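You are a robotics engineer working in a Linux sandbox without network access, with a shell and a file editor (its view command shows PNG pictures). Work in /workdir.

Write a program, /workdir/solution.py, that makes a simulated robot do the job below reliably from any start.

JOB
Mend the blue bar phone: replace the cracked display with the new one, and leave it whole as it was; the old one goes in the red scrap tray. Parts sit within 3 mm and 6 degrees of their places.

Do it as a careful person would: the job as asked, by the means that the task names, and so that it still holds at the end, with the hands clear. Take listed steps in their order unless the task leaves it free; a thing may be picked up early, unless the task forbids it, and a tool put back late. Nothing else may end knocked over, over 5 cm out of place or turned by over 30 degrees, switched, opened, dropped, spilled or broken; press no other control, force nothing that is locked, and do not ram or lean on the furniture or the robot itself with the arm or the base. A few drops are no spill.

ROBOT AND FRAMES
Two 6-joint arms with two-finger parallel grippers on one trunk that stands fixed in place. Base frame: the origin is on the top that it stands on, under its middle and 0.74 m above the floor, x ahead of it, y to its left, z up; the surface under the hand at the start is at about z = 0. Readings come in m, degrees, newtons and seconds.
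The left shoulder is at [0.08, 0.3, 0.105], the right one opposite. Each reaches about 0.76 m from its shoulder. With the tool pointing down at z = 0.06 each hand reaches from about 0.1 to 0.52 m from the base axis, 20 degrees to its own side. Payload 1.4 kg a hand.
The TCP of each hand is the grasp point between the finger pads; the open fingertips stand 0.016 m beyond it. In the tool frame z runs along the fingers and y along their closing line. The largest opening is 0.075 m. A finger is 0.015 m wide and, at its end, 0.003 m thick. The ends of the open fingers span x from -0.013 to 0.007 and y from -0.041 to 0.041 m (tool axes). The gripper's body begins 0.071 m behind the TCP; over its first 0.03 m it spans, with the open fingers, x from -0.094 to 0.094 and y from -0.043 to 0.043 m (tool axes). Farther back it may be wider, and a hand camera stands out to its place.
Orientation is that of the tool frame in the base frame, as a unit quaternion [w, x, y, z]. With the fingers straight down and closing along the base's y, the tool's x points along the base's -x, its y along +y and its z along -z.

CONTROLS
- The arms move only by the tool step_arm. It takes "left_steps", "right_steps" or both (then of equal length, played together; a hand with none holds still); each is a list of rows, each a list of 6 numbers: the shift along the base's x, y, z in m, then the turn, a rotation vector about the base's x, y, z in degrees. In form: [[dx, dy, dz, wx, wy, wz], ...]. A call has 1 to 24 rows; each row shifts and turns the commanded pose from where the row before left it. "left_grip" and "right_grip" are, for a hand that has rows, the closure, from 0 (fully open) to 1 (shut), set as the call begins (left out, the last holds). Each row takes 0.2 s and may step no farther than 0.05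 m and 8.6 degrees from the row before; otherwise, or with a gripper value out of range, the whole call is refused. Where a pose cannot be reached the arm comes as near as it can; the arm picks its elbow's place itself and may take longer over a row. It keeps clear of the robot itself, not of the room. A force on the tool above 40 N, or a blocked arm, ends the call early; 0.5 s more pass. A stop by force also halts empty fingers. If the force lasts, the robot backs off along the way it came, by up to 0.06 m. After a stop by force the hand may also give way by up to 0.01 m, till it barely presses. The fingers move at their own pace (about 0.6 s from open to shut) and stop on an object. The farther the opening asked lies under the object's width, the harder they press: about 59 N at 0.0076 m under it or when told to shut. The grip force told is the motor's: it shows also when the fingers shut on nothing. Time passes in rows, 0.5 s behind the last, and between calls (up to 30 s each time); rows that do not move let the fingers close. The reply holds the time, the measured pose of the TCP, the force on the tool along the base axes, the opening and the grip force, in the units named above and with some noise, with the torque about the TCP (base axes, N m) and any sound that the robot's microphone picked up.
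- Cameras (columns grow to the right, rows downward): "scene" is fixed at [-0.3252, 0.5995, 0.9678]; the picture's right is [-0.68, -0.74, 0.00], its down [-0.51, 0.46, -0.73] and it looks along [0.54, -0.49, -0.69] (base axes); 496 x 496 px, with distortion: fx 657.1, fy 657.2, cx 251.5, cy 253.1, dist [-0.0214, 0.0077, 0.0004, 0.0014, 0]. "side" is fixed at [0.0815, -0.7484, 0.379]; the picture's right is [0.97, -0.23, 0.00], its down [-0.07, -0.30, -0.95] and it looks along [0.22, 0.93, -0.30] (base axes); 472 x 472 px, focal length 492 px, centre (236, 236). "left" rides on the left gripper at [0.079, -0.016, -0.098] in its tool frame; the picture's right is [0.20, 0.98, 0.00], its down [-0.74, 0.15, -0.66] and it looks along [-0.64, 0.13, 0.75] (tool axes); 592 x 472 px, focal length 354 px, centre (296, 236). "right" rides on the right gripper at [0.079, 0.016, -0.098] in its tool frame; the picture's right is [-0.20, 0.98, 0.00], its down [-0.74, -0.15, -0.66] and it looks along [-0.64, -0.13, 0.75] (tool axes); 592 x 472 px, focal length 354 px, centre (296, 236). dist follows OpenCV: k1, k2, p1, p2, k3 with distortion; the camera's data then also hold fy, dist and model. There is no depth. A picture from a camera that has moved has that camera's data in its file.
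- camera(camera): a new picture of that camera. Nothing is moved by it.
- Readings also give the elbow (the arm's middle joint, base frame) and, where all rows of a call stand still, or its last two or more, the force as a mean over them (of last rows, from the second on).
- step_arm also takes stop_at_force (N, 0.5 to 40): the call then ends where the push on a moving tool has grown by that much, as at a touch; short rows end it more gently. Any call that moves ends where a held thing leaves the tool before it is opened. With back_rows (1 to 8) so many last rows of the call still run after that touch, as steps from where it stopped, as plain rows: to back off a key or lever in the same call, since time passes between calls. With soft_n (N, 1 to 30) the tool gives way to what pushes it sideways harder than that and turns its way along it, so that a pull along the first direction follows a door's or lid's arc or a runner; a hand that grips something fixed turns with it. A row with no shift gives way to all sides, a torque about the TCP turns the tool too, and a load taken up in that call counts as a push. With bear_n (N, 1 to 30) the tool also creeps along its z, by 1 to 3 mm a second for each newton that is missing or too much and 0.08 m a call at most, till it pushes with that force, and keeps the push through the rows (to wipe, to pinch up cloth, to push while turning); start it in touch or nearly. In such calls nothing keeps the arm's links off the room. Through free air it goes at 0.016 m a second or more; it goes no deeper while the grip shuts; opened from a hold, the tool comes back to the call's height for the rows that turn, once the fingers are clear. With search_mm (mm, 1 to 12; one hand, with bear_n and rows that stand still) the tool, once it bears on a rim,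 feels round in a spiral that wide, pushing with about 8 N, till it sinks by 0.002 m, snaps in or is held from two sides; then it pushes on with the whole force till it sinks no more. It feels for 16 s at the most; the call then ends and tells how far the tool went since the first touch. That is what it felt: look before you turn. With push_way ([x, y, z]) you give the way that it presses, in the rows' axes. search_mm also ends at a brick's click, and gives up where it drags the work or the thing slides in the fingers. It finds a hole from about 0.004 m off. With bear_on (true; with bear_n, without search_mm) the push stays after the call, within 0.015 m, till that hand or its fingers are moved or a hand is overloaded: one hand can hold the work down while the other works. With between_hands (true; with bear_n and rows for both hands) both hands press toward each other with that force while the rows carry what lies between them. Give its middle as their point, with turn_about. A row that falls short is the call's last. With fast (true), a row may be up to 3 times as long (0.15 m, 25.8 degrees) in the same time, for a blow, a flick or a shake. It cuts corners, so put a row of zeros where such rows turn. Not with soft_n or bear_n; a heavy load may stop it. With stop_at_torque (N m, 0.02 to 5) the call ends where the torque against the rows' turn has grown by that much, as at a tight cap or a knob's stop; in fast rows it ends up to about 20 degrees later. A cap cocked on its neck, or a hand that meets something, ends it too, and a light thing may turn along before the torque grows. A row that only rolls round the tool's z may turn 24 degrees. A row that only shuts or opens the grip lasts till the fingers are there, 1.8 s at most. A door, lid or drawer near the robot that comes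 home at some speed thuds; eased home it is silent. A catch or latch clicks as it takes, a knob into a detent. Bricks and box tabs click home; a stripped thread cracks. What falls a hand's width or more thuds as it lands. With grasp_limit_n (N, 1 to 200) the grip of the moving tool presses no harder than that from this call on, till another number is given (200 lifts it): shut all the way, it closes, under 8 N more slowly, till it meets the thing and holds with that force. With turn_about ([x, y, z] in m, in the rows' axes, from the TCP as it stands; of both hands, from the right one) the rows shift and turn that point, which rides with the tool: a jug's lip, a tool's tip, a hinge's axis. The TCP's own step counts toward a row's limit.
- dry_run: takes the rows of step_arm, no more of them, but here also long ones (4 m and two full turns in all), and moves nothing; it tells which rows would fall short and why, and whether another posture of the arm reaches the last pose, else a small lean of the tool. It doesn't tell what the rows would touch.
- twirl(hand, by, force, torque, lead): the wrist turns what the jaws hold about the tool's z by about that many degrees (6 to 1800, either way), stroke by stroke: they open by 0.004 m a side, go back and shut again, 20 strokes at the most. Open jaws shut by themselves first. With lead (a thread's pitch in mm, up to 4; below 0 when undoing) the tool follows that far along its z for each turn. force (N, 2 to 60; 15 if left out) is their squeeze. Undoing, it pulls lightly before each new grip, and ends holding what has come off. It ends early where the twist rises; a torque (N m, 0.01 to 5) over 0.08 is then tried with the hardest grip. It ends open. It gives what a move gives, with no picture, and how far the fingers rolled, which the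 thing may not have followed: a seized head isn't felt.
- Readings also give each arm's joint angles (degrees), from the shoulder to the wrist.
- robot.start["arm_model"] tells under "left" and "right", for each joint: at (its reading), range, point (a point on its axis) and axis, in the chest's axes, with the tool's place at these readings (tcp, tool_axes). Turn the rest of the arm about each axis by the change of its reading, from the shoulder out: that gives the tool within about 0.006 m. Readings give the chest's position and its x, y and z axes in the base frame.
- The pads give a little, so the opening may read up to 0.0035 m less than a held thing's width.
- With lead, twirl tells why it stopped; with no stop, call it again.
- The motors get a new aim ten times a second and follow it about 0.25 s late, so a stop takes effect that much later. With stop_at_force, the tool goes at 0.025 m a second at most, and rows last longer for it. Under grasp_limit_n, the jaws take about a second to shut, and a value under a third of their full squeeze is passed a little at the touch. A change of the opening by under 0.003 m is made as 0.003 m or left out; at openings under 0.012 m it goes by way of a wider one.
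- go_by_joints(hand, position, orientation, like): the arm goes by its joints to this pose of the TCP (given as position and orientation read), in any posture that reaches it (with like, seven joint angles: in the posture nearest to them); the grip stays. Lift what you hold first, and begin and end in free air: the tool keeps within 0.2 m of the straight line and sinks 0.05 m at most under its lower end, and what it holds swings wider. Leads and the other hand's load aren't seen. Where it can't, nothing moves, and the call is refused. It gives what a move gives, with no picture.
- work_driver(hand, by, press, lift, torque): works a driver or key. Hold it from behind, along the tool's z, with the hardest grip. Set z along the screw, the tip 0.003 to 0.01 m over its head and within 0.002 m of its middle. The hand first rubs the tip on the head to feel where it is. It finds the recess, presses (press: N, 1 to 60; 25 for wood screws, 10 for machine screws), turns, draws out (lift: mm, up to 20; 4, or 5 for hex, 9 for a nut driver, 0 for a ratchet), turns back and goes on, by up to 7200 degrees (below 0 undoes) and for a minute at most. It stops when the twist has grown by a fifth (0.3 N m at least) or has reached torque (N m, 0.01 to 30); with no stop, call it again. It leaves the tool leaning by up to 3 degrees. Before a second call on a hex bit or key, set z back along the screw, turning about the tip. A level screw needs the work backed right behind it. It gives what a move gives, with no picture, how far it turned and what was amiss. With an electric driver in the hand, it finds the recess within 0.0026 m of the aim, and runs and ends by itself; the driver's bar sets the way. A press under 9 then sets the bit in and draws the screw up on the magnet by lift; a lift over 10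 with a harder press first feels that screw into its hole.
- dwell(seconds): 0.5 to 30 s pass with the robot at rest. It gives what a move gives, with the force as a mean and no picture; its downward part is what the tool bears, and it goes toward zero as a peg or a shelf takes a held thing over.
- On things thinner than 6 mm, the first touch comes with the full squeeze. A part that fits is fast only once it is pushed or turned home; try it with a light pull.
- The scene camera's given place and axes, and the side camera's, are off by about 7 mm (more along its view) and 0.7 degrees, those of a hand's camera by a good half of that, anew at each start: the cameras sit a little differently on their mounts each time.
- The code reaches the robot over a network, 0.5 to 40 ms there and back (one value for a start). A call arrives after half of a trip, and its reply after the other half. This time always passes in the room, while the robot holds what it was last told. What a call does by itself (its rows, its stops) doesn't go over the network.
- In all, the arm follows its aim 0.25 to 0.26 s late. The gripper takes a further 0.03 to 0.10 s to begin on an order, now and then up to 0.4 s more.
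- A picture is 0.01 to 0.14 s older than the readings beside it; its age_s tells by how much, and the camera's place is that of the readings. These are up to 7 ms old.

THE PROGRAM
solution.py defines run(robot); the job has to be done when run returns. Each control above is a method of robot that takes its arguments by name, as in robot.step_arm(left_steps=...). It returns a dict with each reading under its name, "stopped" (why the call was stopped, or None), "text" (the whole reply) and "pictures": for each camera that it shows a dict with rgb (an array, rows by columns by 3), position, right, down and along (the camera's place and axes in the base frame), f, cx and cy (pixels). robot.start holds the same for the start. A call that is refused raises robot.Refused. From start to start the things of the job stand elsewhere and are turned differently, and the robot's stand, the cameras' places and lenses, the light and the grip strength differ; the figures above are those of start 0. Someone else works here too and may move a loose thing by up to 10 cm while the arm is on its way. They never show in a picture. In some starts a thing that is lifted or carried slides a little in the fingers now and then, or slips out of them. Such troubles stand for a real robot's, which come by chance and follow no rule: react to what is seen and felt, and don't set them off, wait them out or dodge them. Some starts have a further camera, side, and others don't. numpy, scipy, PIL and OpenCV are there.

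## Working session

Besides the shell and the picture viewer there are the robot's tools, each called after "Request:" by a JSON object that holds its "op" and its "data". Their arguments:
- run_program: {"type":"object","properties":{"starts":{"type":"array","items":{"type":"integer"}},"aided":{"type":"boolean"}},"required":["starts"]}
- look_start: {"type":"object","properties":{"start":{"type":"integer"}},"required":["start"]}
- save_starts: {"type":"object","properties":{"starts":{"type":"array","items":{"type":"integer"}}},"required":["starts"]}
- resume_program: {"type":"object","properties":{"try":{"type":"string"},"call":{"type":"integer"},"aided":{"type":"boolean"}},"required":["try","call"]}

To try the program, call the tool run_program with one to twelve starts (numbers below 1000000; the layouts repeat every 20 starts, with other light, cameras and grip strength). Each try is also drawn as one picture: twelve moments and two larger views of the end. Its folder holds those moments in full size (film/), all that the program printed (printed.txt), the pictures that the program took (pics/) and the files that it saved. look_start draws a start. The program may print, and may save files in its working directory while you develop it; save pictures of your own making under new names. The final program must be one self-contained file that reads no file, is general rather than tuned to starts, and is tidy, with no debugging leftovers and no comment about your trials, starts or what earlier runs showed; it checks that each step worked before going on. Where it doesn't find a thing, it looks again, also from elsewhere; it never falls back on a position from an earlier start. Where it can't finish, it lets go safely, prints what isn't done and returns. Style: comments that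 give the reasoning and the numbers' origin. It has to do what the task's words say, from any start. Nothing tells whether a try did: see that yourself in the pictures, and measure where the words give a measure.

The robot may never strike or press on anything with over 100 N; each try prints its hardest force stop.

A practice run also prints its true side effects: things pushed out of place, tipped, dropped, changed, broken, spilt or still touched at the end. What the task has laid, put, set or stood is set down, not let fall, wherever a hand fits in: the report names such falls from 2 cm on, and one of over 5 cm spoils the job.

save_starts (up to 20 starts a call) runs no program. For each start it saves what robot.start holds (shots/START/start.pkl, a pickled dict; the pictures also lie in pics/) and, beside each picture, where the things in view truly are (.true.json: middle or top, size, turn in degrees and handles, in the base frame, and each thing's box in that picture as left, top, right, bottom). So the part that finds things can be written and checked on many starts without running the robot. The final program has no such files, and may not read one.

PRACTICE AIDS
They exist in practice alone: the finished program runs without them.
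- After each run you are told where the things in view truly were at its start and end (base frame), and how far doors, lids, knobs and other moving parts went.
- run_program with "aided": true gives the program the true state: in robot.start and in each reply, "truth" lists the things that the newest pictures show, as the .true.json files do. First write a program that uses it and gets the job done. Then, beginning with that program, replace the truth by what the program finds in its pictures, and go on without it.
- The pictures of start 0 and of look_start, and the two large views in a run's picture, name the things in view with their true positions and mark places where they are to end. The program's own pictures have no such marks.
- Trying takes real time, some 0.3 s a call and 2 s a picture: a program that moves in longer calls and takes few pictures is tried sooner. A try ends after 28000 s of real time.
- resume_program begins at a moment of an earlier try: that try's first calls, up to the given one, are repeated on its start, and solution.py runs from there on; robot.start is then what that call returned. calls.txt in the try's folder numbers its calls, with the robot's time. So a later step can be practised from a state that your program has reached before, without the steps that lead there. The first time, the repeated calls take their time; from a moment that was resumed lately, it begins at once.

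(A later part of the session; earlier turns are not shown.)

View /tmp/m.png

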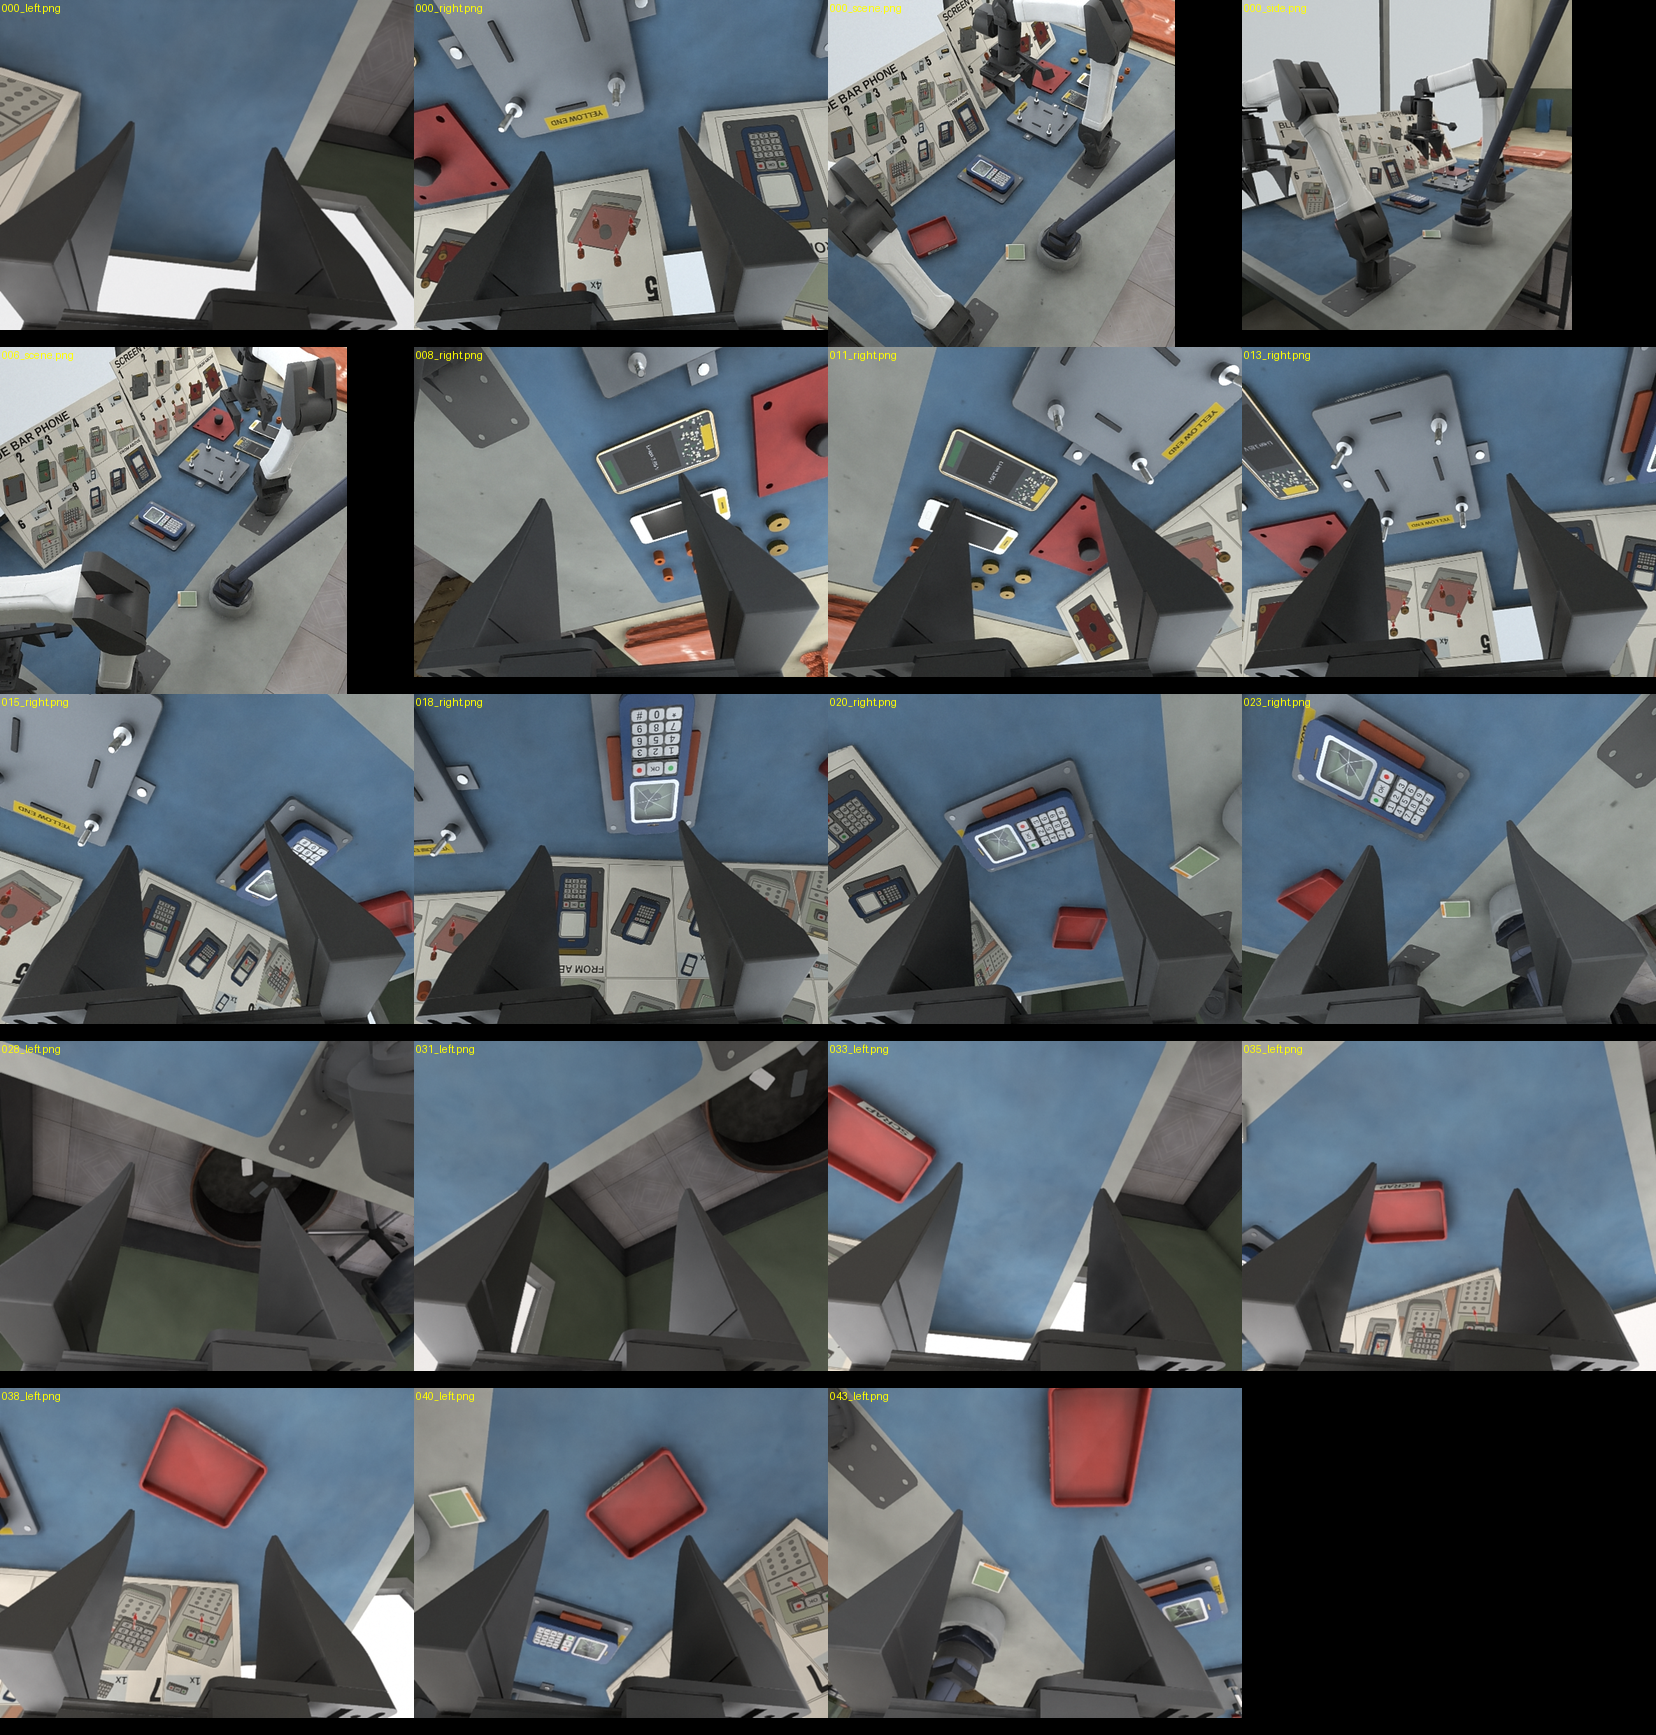

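Request:
{"op": "run_program", "data": {"starts": [0,1,2,3,4,7,8,11,15,16,17,18], "aided": true}}

```text
start 0: the program ran to its end; ended at 60 s after 37 calls; force stops 0; side effects: none; picture: runs/016_start0/film.png
truly, at the start (base frame, m): new display middle [0.388, 0.01, 0.003], turned 46.0 degrees; call key strip middle [0.35, -0.13, 0.026], turned -90.0 degrees; number keypad middle [0.32, -0.13, 0.026], turned -90.0 degrees; rear housing middle [0.356, -0.13, 0.014], turned -90.0 degrees; steel inner frame middle [0.356, -0.13, 0.02], turned -90.0 degrees; blue front cover middle [0.356, -0.13, 0.023], turned -90.0 degrees; cracked display middle [0.38, -0.13, 0.019], turned -90.0 degrees; scrap tray top [0.218, 0.088, 0.004], turned -115.0 degrees; gold phone body middle [0.296, -0.53, 0.004], turned -90.0 degrees; red scrap tray middle [0.218, 0.088, 0.01], turned -115.0 degrees; red pressure plate middle [0.451, -0.57, 0.017], turned 0.0 degrees; screen press leaflet middle [0.619, -0.545, 0.133], turned -90.0 degrees; bar phone leaflet middle [0.617, 0.025, 0.133], turned -89.0 degrees; new white screen middle [0.296, -0.62, 0.015], turned -90.0 degrees; screen rest middle [0.296, -0.62, 0.007], turned -90.0 degrees
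truly, at the end (base frame, m): new display middle [0.388, 0.01, 0.003], turned 46.0 degrees; call key strip middle [0.35, -0.13, 0.026], turned -90.0 degrees; number keypad middle [0.32, -0.13, 0.026], turned -90.0 degrees; rear housing middle [0.356, -0.13, 0.014], turned -90.0 degrees; steel inner frame middle [0.356, -0.13, 0.02], turned -90.0 degrees; blue front cover middle [0.356, -0.13, 0.023], turned -90.0 degrees; cracked display middle [0.38, -0.13, 0.019], turned -90.0 degrees; scrap tray top [0.218, 0.088, 0.004], turned -115.0 degrees; gold phone body middle [0.296, -0.53, 0.004], turned -90.0 degrees; new white screen middle [0.296, -0.62, 0.015], turned -90.0 degrees; screen rest middle [0.296, -0.62, 0.007], turned -90.0 degrees; red scrap tray middle [0.218, 0.088, 0.01], turned -115.0 degrees; red pressure plate middle [0.451, -0.57, 0.017], turned 0.0 degrees; screen press leaflet middle [0.619, -0.545, 0.133], turned -90.0 degrees

start 1: the program ran to its end; ended at 59 s after 37 calls; force stops 0; side effects: none; picture: runs/016_start1/film.png
truly, at the start (base frame, m): new display middle [0.304, 0.087, 0.003], turned 87.0 degrees; call key strip middle [0.35, -0.08, 0.026], turned -90.0 degrees; number keypad middle [0.32, -0.08, 0.026], turned -90.0 degrees; rear housing middle [0.356, -0.08, 0.014], turned -90.0 degrees; steel inner frame middle [0.356, -0.08, 0.02], turned -90.0 degrees; blue front cover middle [0.356, -0.08, 0.023], turned -90.0 degrees; cracked display middle [0.38, -0.08, 0.019], turned -90.0 degrees; scrap tray top [0.235, 0.214, 0.004], turned -122.0 degrees; red scrap tray middle [0.235, 0.214, 0.01], turned -122.0 degrees; gold phone body middle [0.296, -0.48, 0.004], turned -90.0 degrees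; red pressure plate middle [0.451, -0.52, 0.017], turned 0.0 degrees; screen press leaflet middle [0.619, -0.495, 0.133], turned -90.0 degrees; new white screen middle [0.296, -0.57, 0.015], turned -90.0 degrees; screen rest middle [0.296, -0.57, 0.007], turned -90.0 degrees; bar phone leaflet middle [0.619, -0.019, 0.133], turned -91.0 degrees
truly, at the end (base frame, m): new display middle [0.304, 0.087, 0.003], turned 87.0 degrees; call key strip middle [0.35, -0.08, 0.026], turned -90.0 degrees; number keypad middle [0.32, -0.08, 0.026], turned -90.0 degrees; rear housing middle [0.356, -0.08, 0.014], turned -90.0 degrees; steel inner frame middle [0.356, -0.08, 0.02], turned -90.0 degrees; blue front cover middle [0.356, -0.08, 0.023], turned -90.0 degrees; cracked display middle [0.38, -0.08, 0.019], turned -90.0 degrees; gold phone body middle [0.296, -0.48, 0.004], turned -90.0 degrees; new white screen middle [0.296, -0.57, 0.015], turned -90.0 degrees; red scrap tray middle [0.235, 0.214, 0.01], turned -122.0 degrees; screen rest middle [0.296, -0.57, 0.007], turned -90.0 degrees; red pressure plate middle [0.451, -0.52, 0.017], turned 0.0 degrees; screen press leaflet middle [0.619, -0.495, 0.133], turned -90.0 degrees

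start 2: the program ran to its end; ended at 60 s after 37 calls; force stops 0; side effects: none; picture: runs/016_start2/film.png
truly, at the start (base frame, m): new display middle [0.46, -0.168, 0.003], turned -133.0 degrees; call key strip middle [0.3, -0.13, 0.026], turned -90.0 degrees; number keypad middle [0.27, -0.13, 0.026], turned -90.0 degrees; rear housing middle [0.306, -0.13, 0.014], turned -90.0 degrees; steel inner frame middle [0.306, -0.13, 0.02], turned -90.0 degrees; blue front cover middle [0.306, -0.13, 0.023], turned -90.0 degrees; cracked display middle [0.33, -0.13, 0.019], turned -90.0 degrees; scrap tray top [0.221, 0.041, 0.004], turned 144.0 degrees; bar phone leaflet middle [0.561, 0.095, 0.133], turned -92.0 degrees; red pressure plate middle [0.401, -0.57, 0.017], turned 0.0 degrees; screen press leaflet middle [0.569, -0.545, 0.133], turned -90.0 degrees; gold phone body middle [0.246, -0.53, 0.004], turned -90.0 degrees; red scrap tray middle [0.221, 0.041, 0.01], turned 144.0 degrees; new white screen middle [0.246, -0.62, 0.015], turned -90.0 degrees; screen rest middle [0.246, -0.62, 0.007], turned -90.0 degrees
truly, at the end (base frame, m): new display middle [0.46, -0.168, 0.003], turned -133.0 degrees; call key strip middle [0.3, -0.13, 0.026], turned -90.0 degrees; number keypad middle [0.27, -0.13, 0.026], turned -90.0 degrees; rear housing middle [0.306, -0.13, 0.014], turned -90.0 degrees; steel inner frame middle [0.306, -0.13, 0.02], turned -90.0 degrees; blue front cover middle [0.306, -0.13, 0.023], turned -90.0 degrees; cracked display middle [0.33, -0.13, 0.019], turned -90.0 degrees; scrap tray top [0.221, 0.041, 0.004], turned 144.0 degrees; gold phone body middle [0.246, -0.53, 0.004], turned -90.0 degrees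; new white screen middle [0.246, -0.62, 0.015], turned -90.0 degrees; screen rest middle [0.246, -0.62, 0.007], turned -90.0 degrees; red pressure plate middle [0.401, -0.57, 0.017], turned 0.0 degrees; red scrap tray middle [0.221, 0.041, 0.01], turned 144.0 degrees; screen press leaflet middle [0.569, -0.545, 0.133], turned -90.0 degrees

start 3: the program ran to its end; ended at 61 s after 37 calls; force stops 0; side effects: none; picture: runs/016_start3/film.png
truly, at the start (base frame, m): new display middle [0.35, -0.199, 0.003], turned 95.0 degrees; call key strip middle [0.35, -0.08, 0.026], turned -90.0 degrees; number keypad middle [0.32, -0.08, 0.026], turned -90.0 degrees; rear housing middle [0.356, -0.08, 0.014], turned -90.0 degrees; steel inner frame middle [0.356, -0.08, 0.02], turned -90.0 degrees; blue front cover middle [0.356, -0.08, 0.023], turned -90.0 degrees; cracked display middle [0.38, -0.08, 0.019], turned -90.0 degrees; scrap tray top [0.231, 0.332, 0.004], turned -65.0 degrees; red scrap tray middle [0.231, 0.332, 0.01], turned -65.0 degrees; gold phone body middle [0.296, -0.48, 0.004], turned -90.0 degrees; red pressure plate middle [0.451, -0.52, 0.017], turned 0.0 degrees; bar phone leaflet middle [0.581, 0.095, 0.133], turned -89.0 degrees; screen press leaflet middle [0.619, -0.495, 0.133], turned -90.0 degrees; new white screen middle [0.296, -0.57, 0.015], turned -90.0 degrees; screen rest middle [0.296, -0.57, 0.007], turned -90.0 degrees
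truly, at the end (base frame, m): new display middle [0.35, -0.199, 0.003], turned 95.0 degrees; call key strip middle [0.35, -0.08, 0.026], turned -90.0 degrees; number keypad middle [0.32, -0.08, 0.026], turned -90.0 degrees; rear housing middle [0.356, -0.08, 0.014], turned -90.0 degrees; steel inner frame middle [0.356, -0.08, 0.02], turned -90.0 degrees; blue front cover middle [0.356, -0.08, 0.023], turned -90.0 degrees; cracked display middle [0.38, -0.08, 0.019], turned -90.0 degrees; scrap tray top [0.231, 0.332, 0.004], turned -65.0 degrees; red scrap tray middle [0.231, 0.332, 0.01], turned -65.0 degrees; gold phone body middle [0.296, -0.48, 0.004], turned -90.0 degrees; new white screen middle [0.296, -0.57, 0.015], turned -90.0 degrees; screen rest middle [0.296, -0.57, 0.007], turned -90.0 degrees; red pressure plate middle [0.451, -0.52, 0.017], turned 0.0 degrees; screen press leaflet middle [0.619, -0.495, 0.133], turned -90.0 degrees

start 4: the program ran to its end; ended at 58 s after 37 calls; force stops 0; side effects: none; picture: runs/016_start4/film.png
truly, at the start (base frame, m): new display middle [0.2, -0.056, 0.003], turned -127.0 degrees; call key strip middle [0.3, -0.13, 0.026], turned -90.0 degrees; number keypad middle [0.27, -0.13, 0.026], turned -90.0 degrees; rear housing middle [0.306, -0.13, 0.014], turned -90.0 degrees; steel inner frame middle [0.306, -0.13, 0.02], turned -90.0 degrees; blue front cover middle [0.306, -0.13, 0.023], turned -90.0 degrees; cracked display middle [0.33, -0.13, 0.019], turned -90.0 degrees; scrap tray top [0.266, 0.245, 0.004], turned -73.0 degrees; red scrap tray middle [0.266, 0.245, 0.01], turned -73.0 degrees; bar phone leaflet middle [0.442, 0.13, 0.133], turned -93.0 degrees;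 red pressure plate middle [0.401, -0.57, 0.017], turned 0.0 degrees; screen press leaflet middle [0.569, -0.545, 0.133], turned -90.0 degrees; gold phone body middle [0.246, -0.53, 0.004], turned -90.0 degrees; new white screen middle [0.246, -0.62, 0.015], turned -90.0 degrees
truly, at the end (base frame, m): new display middle [0.2, -0.056, 0.003], turned -127.0 degrees; call key strip middle [0.3, -0.13, 0.026], turned -90.0 degrees; number keypad middle [0.27, -0.13, 0.026], turned -90.0 degrees; rear housing middle [0.306, -0.13, 0.014], turned -90.0 degrees; steel inner frame middle [0.306, -0.13, 0.02], turned -90.0 degrees; blue front cover middle [0.306, -0.13, 0.023], turned -90.0 degrees; cracked display middle [0.33, -0.13, 0.019], turned -90.0 degrees; gold phone body middle [0.246, -0.53, 0.004], turned -90.0 degrees; red scrap tray middle [0.266, 0.245, 0.01], turned -73.0 degrees; new white screen middle [0.246, -0.62, 0.015], turned -90.0 degrees; screen rest middle [0.246, -0.62, 0.007], turned -90.0 degrees; red pressure plate middle [0.401, -0.57, 0.017], turned 0.0 degrees; bar phone leaflet middle [0.442, 0.13, 0.133], turned -93.0 degrees; screen press leaflet middle [0.569, -0.545, 0.133], turned -90.0 degrees

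start 7: the program ran to its end; ended at 59 s after 37 calls; force stops 0; side effects: none; picture: runs/016_start7/film.png
truly, at the start (base frame, m): new display middle [0.257, 0.337, 0.003], turned -13.0 degrees; call key strip middle [0.25, 0.12, 0.026], turned -90.0 degrees; number keypad middle [0.22, 0.12, 0.026], turned -90.0 degrees; rear housing middle [0.256, 0.12, 0.014], turned -90.0 degrees; steel inner frame middle [0.256, 0.12, 0.02], turned -90.0 degrees; blue front cover middle [0.256, 0.12, 0.023], turned -90.0 degrees; cracked display middle [0.28, 0.12, 0.019], turned -90.0 degrees; scrap tray top [0.077, 0.494, 0.004], turned -85.0 degrees; screen press leaflet middle [0.519, -0.295, 0.133], turned -90.0 degrees; bar phone leaflet middle [0.495, 0.365, 0.133], turned -88.0 degrees; red pressure plate middle [0.351, -0.32, 0.017], turned 0.0 degrees; gold phone body middle [0.196, -0.28, 0.004], turned -90.0 degrees; new white screen middle [0.196, -0.37, 0.015], turned -90.0 degrees; screen rest middle [0.196, -0.37, 0.007], turned -90.0 degrees; red scrap tray middle [0.077, 0.494, 0.01], turned -85.0 degrees
truly, at the end (base frame, m): new display middle [0.257, 0.337, 0.003], turned -13.0 degrees; call key strip middle [0.25, 0.12, 0.026], turned -90.0 degrees; number keypad middle [0.22, 0.12, 0.026], turned -90.0 degrees; rear housing middle [0.256, 0.12, 0.014], turned -90.0 degrees; steel inner frame middle [0.256, 0.12, 0.02], turned -90.0 degrees; blue front cover middle [0.256, 0.12, 0.023], turned -90.0 degrees; cracked display middle [0.28, 0.12, 0.019], turned -90.0 degrees; scrap tray top [0.077, 0.494, 0.004], turned -85.0 degrees; new white screen middle [0.196, -0.37, 0.015], turned -90.0 degrees; screen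 rest middle [0.196, -0.37, 0.007], turned -90.0 degrees; gold phone body middle [0.196, -0.28, 0.004], turned -90.0 degrees; red scrap tray middle [0.077, 0.494, 0.01], turned -85.0 degrees; red pressure plate middle [0.351, -0.32, 0.017], turned 0.0 degrees; bar phone leaflet middle [0.495, 0.365, 0.133], turned -88.0 degrees; screen press leaflet middle [0.519, -0.295, 0.133], turned -90.0 degrees

start 8: the program ran to its end; ended at 59 s after 37 calls; force stops 0; side effects: none; picture: runs/016_start8/film.png
truly, at the start (base frame, m): new display middle [0.119, -0.04, 0.003], turned 45.0 degrees; call key strip middle [0.35, -0.13, 0.026], turned -90.0 degrees; number keypad middle [0.32, -0.13, 0.026], turned -90.0 degrees; rear housing middle [0.356, -0.13, 0.014], turned -90.0 degrees; steel inner frame middle [0.356, -0.13, 0.02], turned -90.0 degrees; blue front cover middle [0.356, -0.13, 0.023], turned -90.0 degrees; cracked display middle [0.38, -0.13, 0.019], turned -90.0 degrees; scrap tray top [0.294, 0.152, 0.004], turned 103.0 degrees; red scrap tray middle [0.294, 0.152, 0.01], turned 103.0 degrees; gold phone body middle [0.296, -0.53, 0.004], turned -90.0 degrees; red pressure plate middle [0.451, -0.57, 0.017], turned 0.0 degrees; bar phone leaflet middle [0.565, -0.038, 0.133], turned -98.0 degrees; screen press leaflet middle [0.619, -0.545, 0.133], turned -90.0 degrees
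truly, at the end (base frame, m): new display middle [0.119, -0.04, 0.003], turned 45.0 degrees; call key strip middle [0.35, -0.13, 0.026], turned -90.0 degrees; number keypad middle [0.32, -0.13, 0.026], turned -90.0 degrees; rear housing middle [0.356, -0.13, 0.014], turned -90.0 degrees; steel inner frame middle [0.356, -0.13, 0.02], turned -90.0 degrees; blue front cover middle [0.356, -0.13, 0.023], turned -90.0 degrees; cracked display middle [0.38, -0.13, 0.019], turned -90.0 degrees; scrap tray top [0.294, 0.152, 0.004], turned 103.0 degrees; gold phone body middle [0.296, -0.53, 0.004], turned -90.0 degrees; new white screen middle [0.296, -0.62, 0.015], turned -90.0 degrees; screen rest middle [0.296, -0.62, 0.007], turned -90.0 degrees; red scrap tray middle [0.294, 0.152, 0.01], turned 103.0 degrees; red pressure plate middle [0.451, -0.57, 0.017], turned 0.0 degrees; screen press leaflet middle [0.619, -0.545, 0.133], turned -90.0 degrees

start 11: the program ran to its end; ended at 60 s after 37 calls; force stops 0; side effects: none; picture: runs/016_start11/film.png
truly, at the start (base frame, m): new display middle [0.429, 0.086, 0.003], turned -145.0 degrees; call key strip middle [0.35, -0.13, 0.026], turned -90.0 degrees; number keypad middle [0.32, -0.13, 0.026], turned -90.0 degrees; rear housing middle [0.356, -0.13, 0.014], turned -90.0 degrees; steel inner frame middle [0.356, -0.13, 0.02], turned -90.0 degrees; blue front cover middle [0.356, -0.13, 0.023], turned -90.0 degrees; cracked display middle [0.38, -0.13, 0.019], turned -90.0 degrees; scrap tray top [0.317, 0.128, 0.004], turned -76.0 degrees; red scrap tray middle [0.317, 0.128, 0.01], turned -76.0 degrees; gold phone body middle [0.296, -0.53, 0.004], turned -90.0 degrees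; red pressure plate middle [0.451, -0.57, 0.017], turned 0.0 degrees; bar phone leaflet middle [0.588, 0.037, 0.133], turned -88.0 degrees; screen press leaflet middle [0.619, -0.545, 0.133], turned -90.0 degrees; new white screen middle [0.296, -0.62, 0.015], turned -90.0 degrees; screen rest middle [0.296, -0.62, 0.007], turned -90.0 degrees
truly, at the end (base frame, m): new display middle [0.429, 0.086, 0.003], turned -145.0 degrees; call key strip middle [0.35, -0.13, 0.026], turned -90.0 degrees; number keypad middle [0.32, -0.13, 0.026], turned -90.0 degrees; rear housing middle [0.356, -0.13, 0.014], turned -90.0 degrees; steel inner frame middle [0.356, -0.13, 0.02], turned -90.0 degrees; blue front cover middle [0.356, -0.13, 0.023], turned -90.0 degrees; cracked display middle [0.38, -0.13, 0.019], turned -90.0 degrees; scrap tray top [0.317, 0.128, 0.004], turned -76.0 degrees; gold phone body middle [0.296, -0.53, 0.004], turned -90.0 degrees; new white screen middle [0.296, -0.62, 0.015], turned -90.0 degrees; screen rest middle [0.296, -0.62, 0.007], turned -90.0 degrees; red scrap tray middle [0.317, 0.128, 0.01], turned -76.0 degrees; red pressure plate middle [0.451, -0.57, 0.017], turned 0.0 degrees

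start 15: the program ran to its end; ended at 59 s after 37 calls; force stops 0; side effects: none; picture: runs/016_start15/film.png
truly, at the start (base frame, m): new display middle [0.509, -0.154, 0.003], turned 74.0 degrees; call key strip middle [0.35, -0.08, 0.026], turned -90.0 degrees; number keypad middle [0.32, -0.08, 0.026], turned -90.0 degrees; rear housing middle [0.356, -0.08, 0.014], turned -90.0 degrees; steel inner frame middle [0.356, -0.08, 0.02], turned -90.0 degrees; blue front cover middle [0.356, -0.08, 0.023], turned -90.0 degrees; cracked display middle [0.38, -0.08, 0.019], turned -90.0 degrees; scrap tray top [0.249, 0.031, 0.004], turned -95.0 degrees; bar phone leaflet middle [0.555, 0.161, 0.133], turned -88.0 degrees; gold phone body middle [0.296, -0.48, 0.004], turned -90.0 degrees; red pressure plate middle [0.451, -0.52, 0.017], turned 0.0 degrees; screen press leaflet middle [0.619, -0.495, 0.133], turned -90.0 degrees; new white screen middle [0.296, -0.57, 0.015], turned -90.0 degrees; screen rest middle [0.296, -0.57, 0.007], turned -90.0 degrees; red scrap tray middle [0.249, 0.031, 0.01], turned -95.0 degrees
truly, at the end (base frame, m): new display middle [0.509, -0.154, 0.003], turned 74.0 degrees; call key strip middle [0.35, -0.08, 0.026], turned -90.0 degrees; number keypad middle [0.32, -0.08, 0.026], turned -90.0 degrees; rear housing middle [0.356, -0.08, 0.014], turned -90.0 degrees; steel inner frame middle [0.356, -0.08, 0.02], turned -90.0 degrees; blue front cover middle [0.356, -0.08, 0.023], turned -90.0 degrees; cracked display middle [0.38, -0.08, 0.019], turned -90.0 degrees; scrap tray top [0.249, 0.031, 0.004], turned -95.0 degrees; gold phone body middle [0.296, -0.48, 0.004], turned -90.0 degrees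; new white screen middle [0.296, -0.57, 0.015], turned -90.0 degrees; screen rest middle [0.296, -0.57, 0.007], turned -90.0 degrees; red pressure plate middle [0.451, -0.52, 0.017], turned 0.0 degrees; red scrap tray middle [0.249, 0.031, 0.01], turned -95.0 degrees; bar phone leaflet middle [0.555, 0.161, 0.133], turned -88.0 degrees; screen press leaflet middle [0.619, -0.495, 0.133], turned -90.0 degrees

start 16: the program ran to its end; ended at 58 s after 37 calls; force stops 0; side effects: none; picture: runs/016_start16/film.png
truly, at the start (base frame, m): new display middle [0.111, -0.118, 0.003], turned -17.0 degrees; call key strip middle [0.2, -0.03, 0.026], turned -90.0 degrees; number keypad middle [0.17, -0.03, 0.026], turned -90.0 degrees; rear housing middle [0.206, -0.03, 0.014], turned -90.0 degrees; steel inner frame middle [0.206, -0.03, 0.02], turned -90.0 degrees; blue front cover middle [0.206, -0.03, 0.023], turned -90.0 degrees; cracked display middle [0.23, -0.03, 0.019], turned -90.0 degrees; scrap tray top [0.192, 0.153, 0.004], turned 160.0 degrees; red scrap tray middle [0.192, 0.153, 0.01], turned 160.0 degrees; red pressure plate middle [0.301, -0.47, 0.017], turned 0.0 degrees; screen press leaflet middle [0.469, -0.445, 0.133], turned -90.0 degrees; gold phone body middle [0.146, -0.43, 0.004], turned -90.0 degrees; bar phone leaflet middle [0.415, 0.032, 0.133], turned -81.0 degrees; new white screen middle [0.146, -0.52, 0.015], turned -90.0 degrees; screen rest middle [0.146, -0.52, 0.007], turned -90.0 degrees
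truly, at the end (base frame, m): new display middle [0.111, -0.118, 0.003], turned -17.0 degrees; call key strip middle [0.2, -0.03, 0.026], turned -90.0 degrees; number keypad middle [0.17, -0.03, 0.026], turned -90.0 degrees; rear housing middle [0.206, -0.03, 0.014], turned -90.0 degrees; steel inner frame middle [0.206, -0.03, 0.02], turned -90.0 degrees; blue front cover middle [0.206, -0.03, 0.023], turned -90.0 degrees; cracked display middle [0.23, -0.03, 0.019], turned -90.0 degrees; scrap tray top [0.192, 0.153, 0.004], turned 160.0 degrees; gold phone body middle [0.146, -0.43, 0.004], turned -90.0 degrees; new white screen middle [0.146, -0.52, 0.015], turned -90.0 degrees; red pressure plate middle [0.301, -0.47, 0.017], turned 0.0 degrees; screen rest middle [0.146, -0.52, 0.007], turned -90.0 degrees; screen press leaflet middle [0.469, -0.445, 0.133], turned -90.0 degrees; red scrap tray middle [0.192, 0.153, 0.01], turned 160.0 degrees; bar phone leaflet middle [0.415, 0.032, 0.133], turned -81.0 degrees

start 17: the program ran to its end; ended at 60 s after 37 calls; force stops 0; side effects: none; picture: runs/016_start17/film.png
truly, at the start (base frame, m): new display middle [0.209, 0.382, 0.003], turned -102.0 degrees; earpiece middle [0.408, 0.22, 0.025], turned -90.0 degrees; call key strip middle [0.35, 0.22, 0.026], turned -90.0 degrees; number keypad middle [0.32, 0.22, 0.026], turned -90.0 degrees; rear housing middle [0.356, 0.22, 0.014], turned -90.0 degrees; steel inner frame middle [0.356, 0.22, 0.02], turned -90.0 degrees; blue front cover middle [0.356, 0.22, 0.023], turned -90.0 degrees; cracked display middle [0.38, 0.22, 0.019], turned -90.0 degrees; scrap tray top [0.185, 0.592, 0.004], turned -71.0 degrees; red pressure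 plate middle [0.451, -0.22, 0.017], turned 0.0 degrees; new white screen middle [0.296, -0.27, 0.015], turned -90.0 degrees; screen rest middle [0.296, -0.27, 0.007], turned -90.0 degrees; gold phone body middle [0.296, -0.18, 0.004], turned -90.0 degrees; bar phone leaflet middle [0.542, 0.478, 0.133], turned -90.0 degrees; screen press leaflet middle [0.619, -0.195, 0.133], turned -90.0 degrees; red scrap tray middle [0.185, 0.592, 0.01], turned -71.0 degrees
truly, at the end (base frame, m): new display middle [0.209, 0.382, 0.003], turned -102.0 degrees; call key strip middle [0.35, 0.22, 0.026], turned -90.0 degrees; number keypad middle [0.32, 0.22, 0.026], turned -90.0 degrees; rear housing middle [0.356, 0.22, 0.014], turned -90.0 degrees; blue front cover middle [0.356, 0.22, 0.023], turned -90.0 degrees; cracked display middle [0.38, 0.22, 0.019], turned -90.0 degrees; scrap tray top [0.185, 0.592, 0.004], turned -71.0 degrees; new white screen middle [0.296, -0.27, 0.015], turned -90.0 degrees; screen rest middle [0.296, -0.27, 0.007], turned -90.0 degrees; red scrap tray middle [0.185, 0.592, 0.01], turned -71.0 degrees; gold phone body middle [0.296, -0.18, 0.004], turned -90.0 degrees; red pressure plate middle [0.451, -0.22, 0.017], turned 0.0 degrees; bar phone leaflet middle [0.542, 0.478, 0.133], turned -90.0 degrees

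start 18: the program ran to its end; ended at 60 s after 37 calls; force stops 0; side effects: none; picture: runs/016_start18/film.png
truly, at the start (base frame, m): new display middle [0.188, -0.002, 0.003], turned 120.0 degrees; call key strip middle [0.2, -0.13, 0.026], turned -90.0 degrees; number keypad middle [0.17, -0.13, 0.026], turned -90.0 degrees; rear housing middle [0.206, -0.13, 0.014], turned -90.0 degrees; steel inner frame middle [0.206, -0.13, 0.02], turned -90.0 degrees; blue front cover middle [0.206, -0.13, 0.023], turned -90.0 degrees; cracked display middle [0.23, -0.13, 0.019], turned -90.0 degrees; scrap tray top [0.138, 0.172, 0.004], turned -56.0 degrees; bar phone leaflet middle [0.411, -0.084, 0.133], turned -95.0 degrees; red scrap tray middle [0.138, 0.172, 0.01], turned -56.0 degrees; screen press leaflet middle [0.469, -0.545, 0.133], turned -90.0 degrees; gold phone body middle [0.146, -0.53, 0.004], turned -90.0 degrees; red pressure plate middle [0.301, -0.57, 0.017], turned 0.0 degrees; new white screen middle [0.146, -0.62, 0.015], turned -90.0 degrees; screen rest middle [0.146, -0.62, 0.007], turned -90.0 degrees
truly, at the end (base frame, m): new display middle [0.188, -0.002, 0.003], turned 120.0 degrees; call key strip middle [0.2, -0.13, 0.026], turned -90.0 degrees; number keypad middle [0.17, -0.13, 0.026], turned -90.0 degrees; rear housing middle [0.206, -0.13, 0.014], turned -90.0 degrees; steel inner frame middle [0.206, -0.13, 0.02], turned -90.0 degrees; blue front cover middle [0.206, -0.13, 0.023], turned -90.0 degrees; cracked display middle [0.23, -0.13, 0.019], turned -90.0 degrees; scrap tray top [0.138, 0.172, 0.004], turned -56.0 degrees; gold phone body middle [0.146, -0.53, 0.004], turned -90.0 degrees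; red pressure plate middle [0.301, -0.57, 0.017], turned 0.0 degrees; new white screen middle [0.146, -0.62, 0.015], turned -90.0 degrees; screen rest middle [0.146, -0.62, 0.007], turned -90.0 degrees; red scrap tray middle [0.138, 0.172, 0.01], turned -56.0 degrees; screen press leaflet middle [0.469, -0.545, 0.133], turned -90.0 degrees; bar phone leaflet middle [0.411, -0.084, 0.133], turned -95.0 degrees
```

```bash
cd /workdir; tail -n 5 runs/0{16,17,18,19,20,21,22,23,24,25,26,27}_*/printed.txt 2>/dev/null | grep -v '^$' | head -40
```

```text
==> runs/016_start0/printed.txt <==
==> runs/016_start1/printed.txt <==
==> runs/016_start11/printed.txt <==
==> runs/016_start15/printed.txt <==
==> runs/016_start16/printed.txt <==
==> runs/016_start17/printed.txt <==
==> runs/016_start18/printed.txt <==
==> runs/016_start2/printed.txt <==
==> runs/016_start3/printed.txt <==
==> runs/016_start4/printed.txt <==
==> runs/016_start7/printed.txt <==
==> runs/016_start8/printed.txt <==
```

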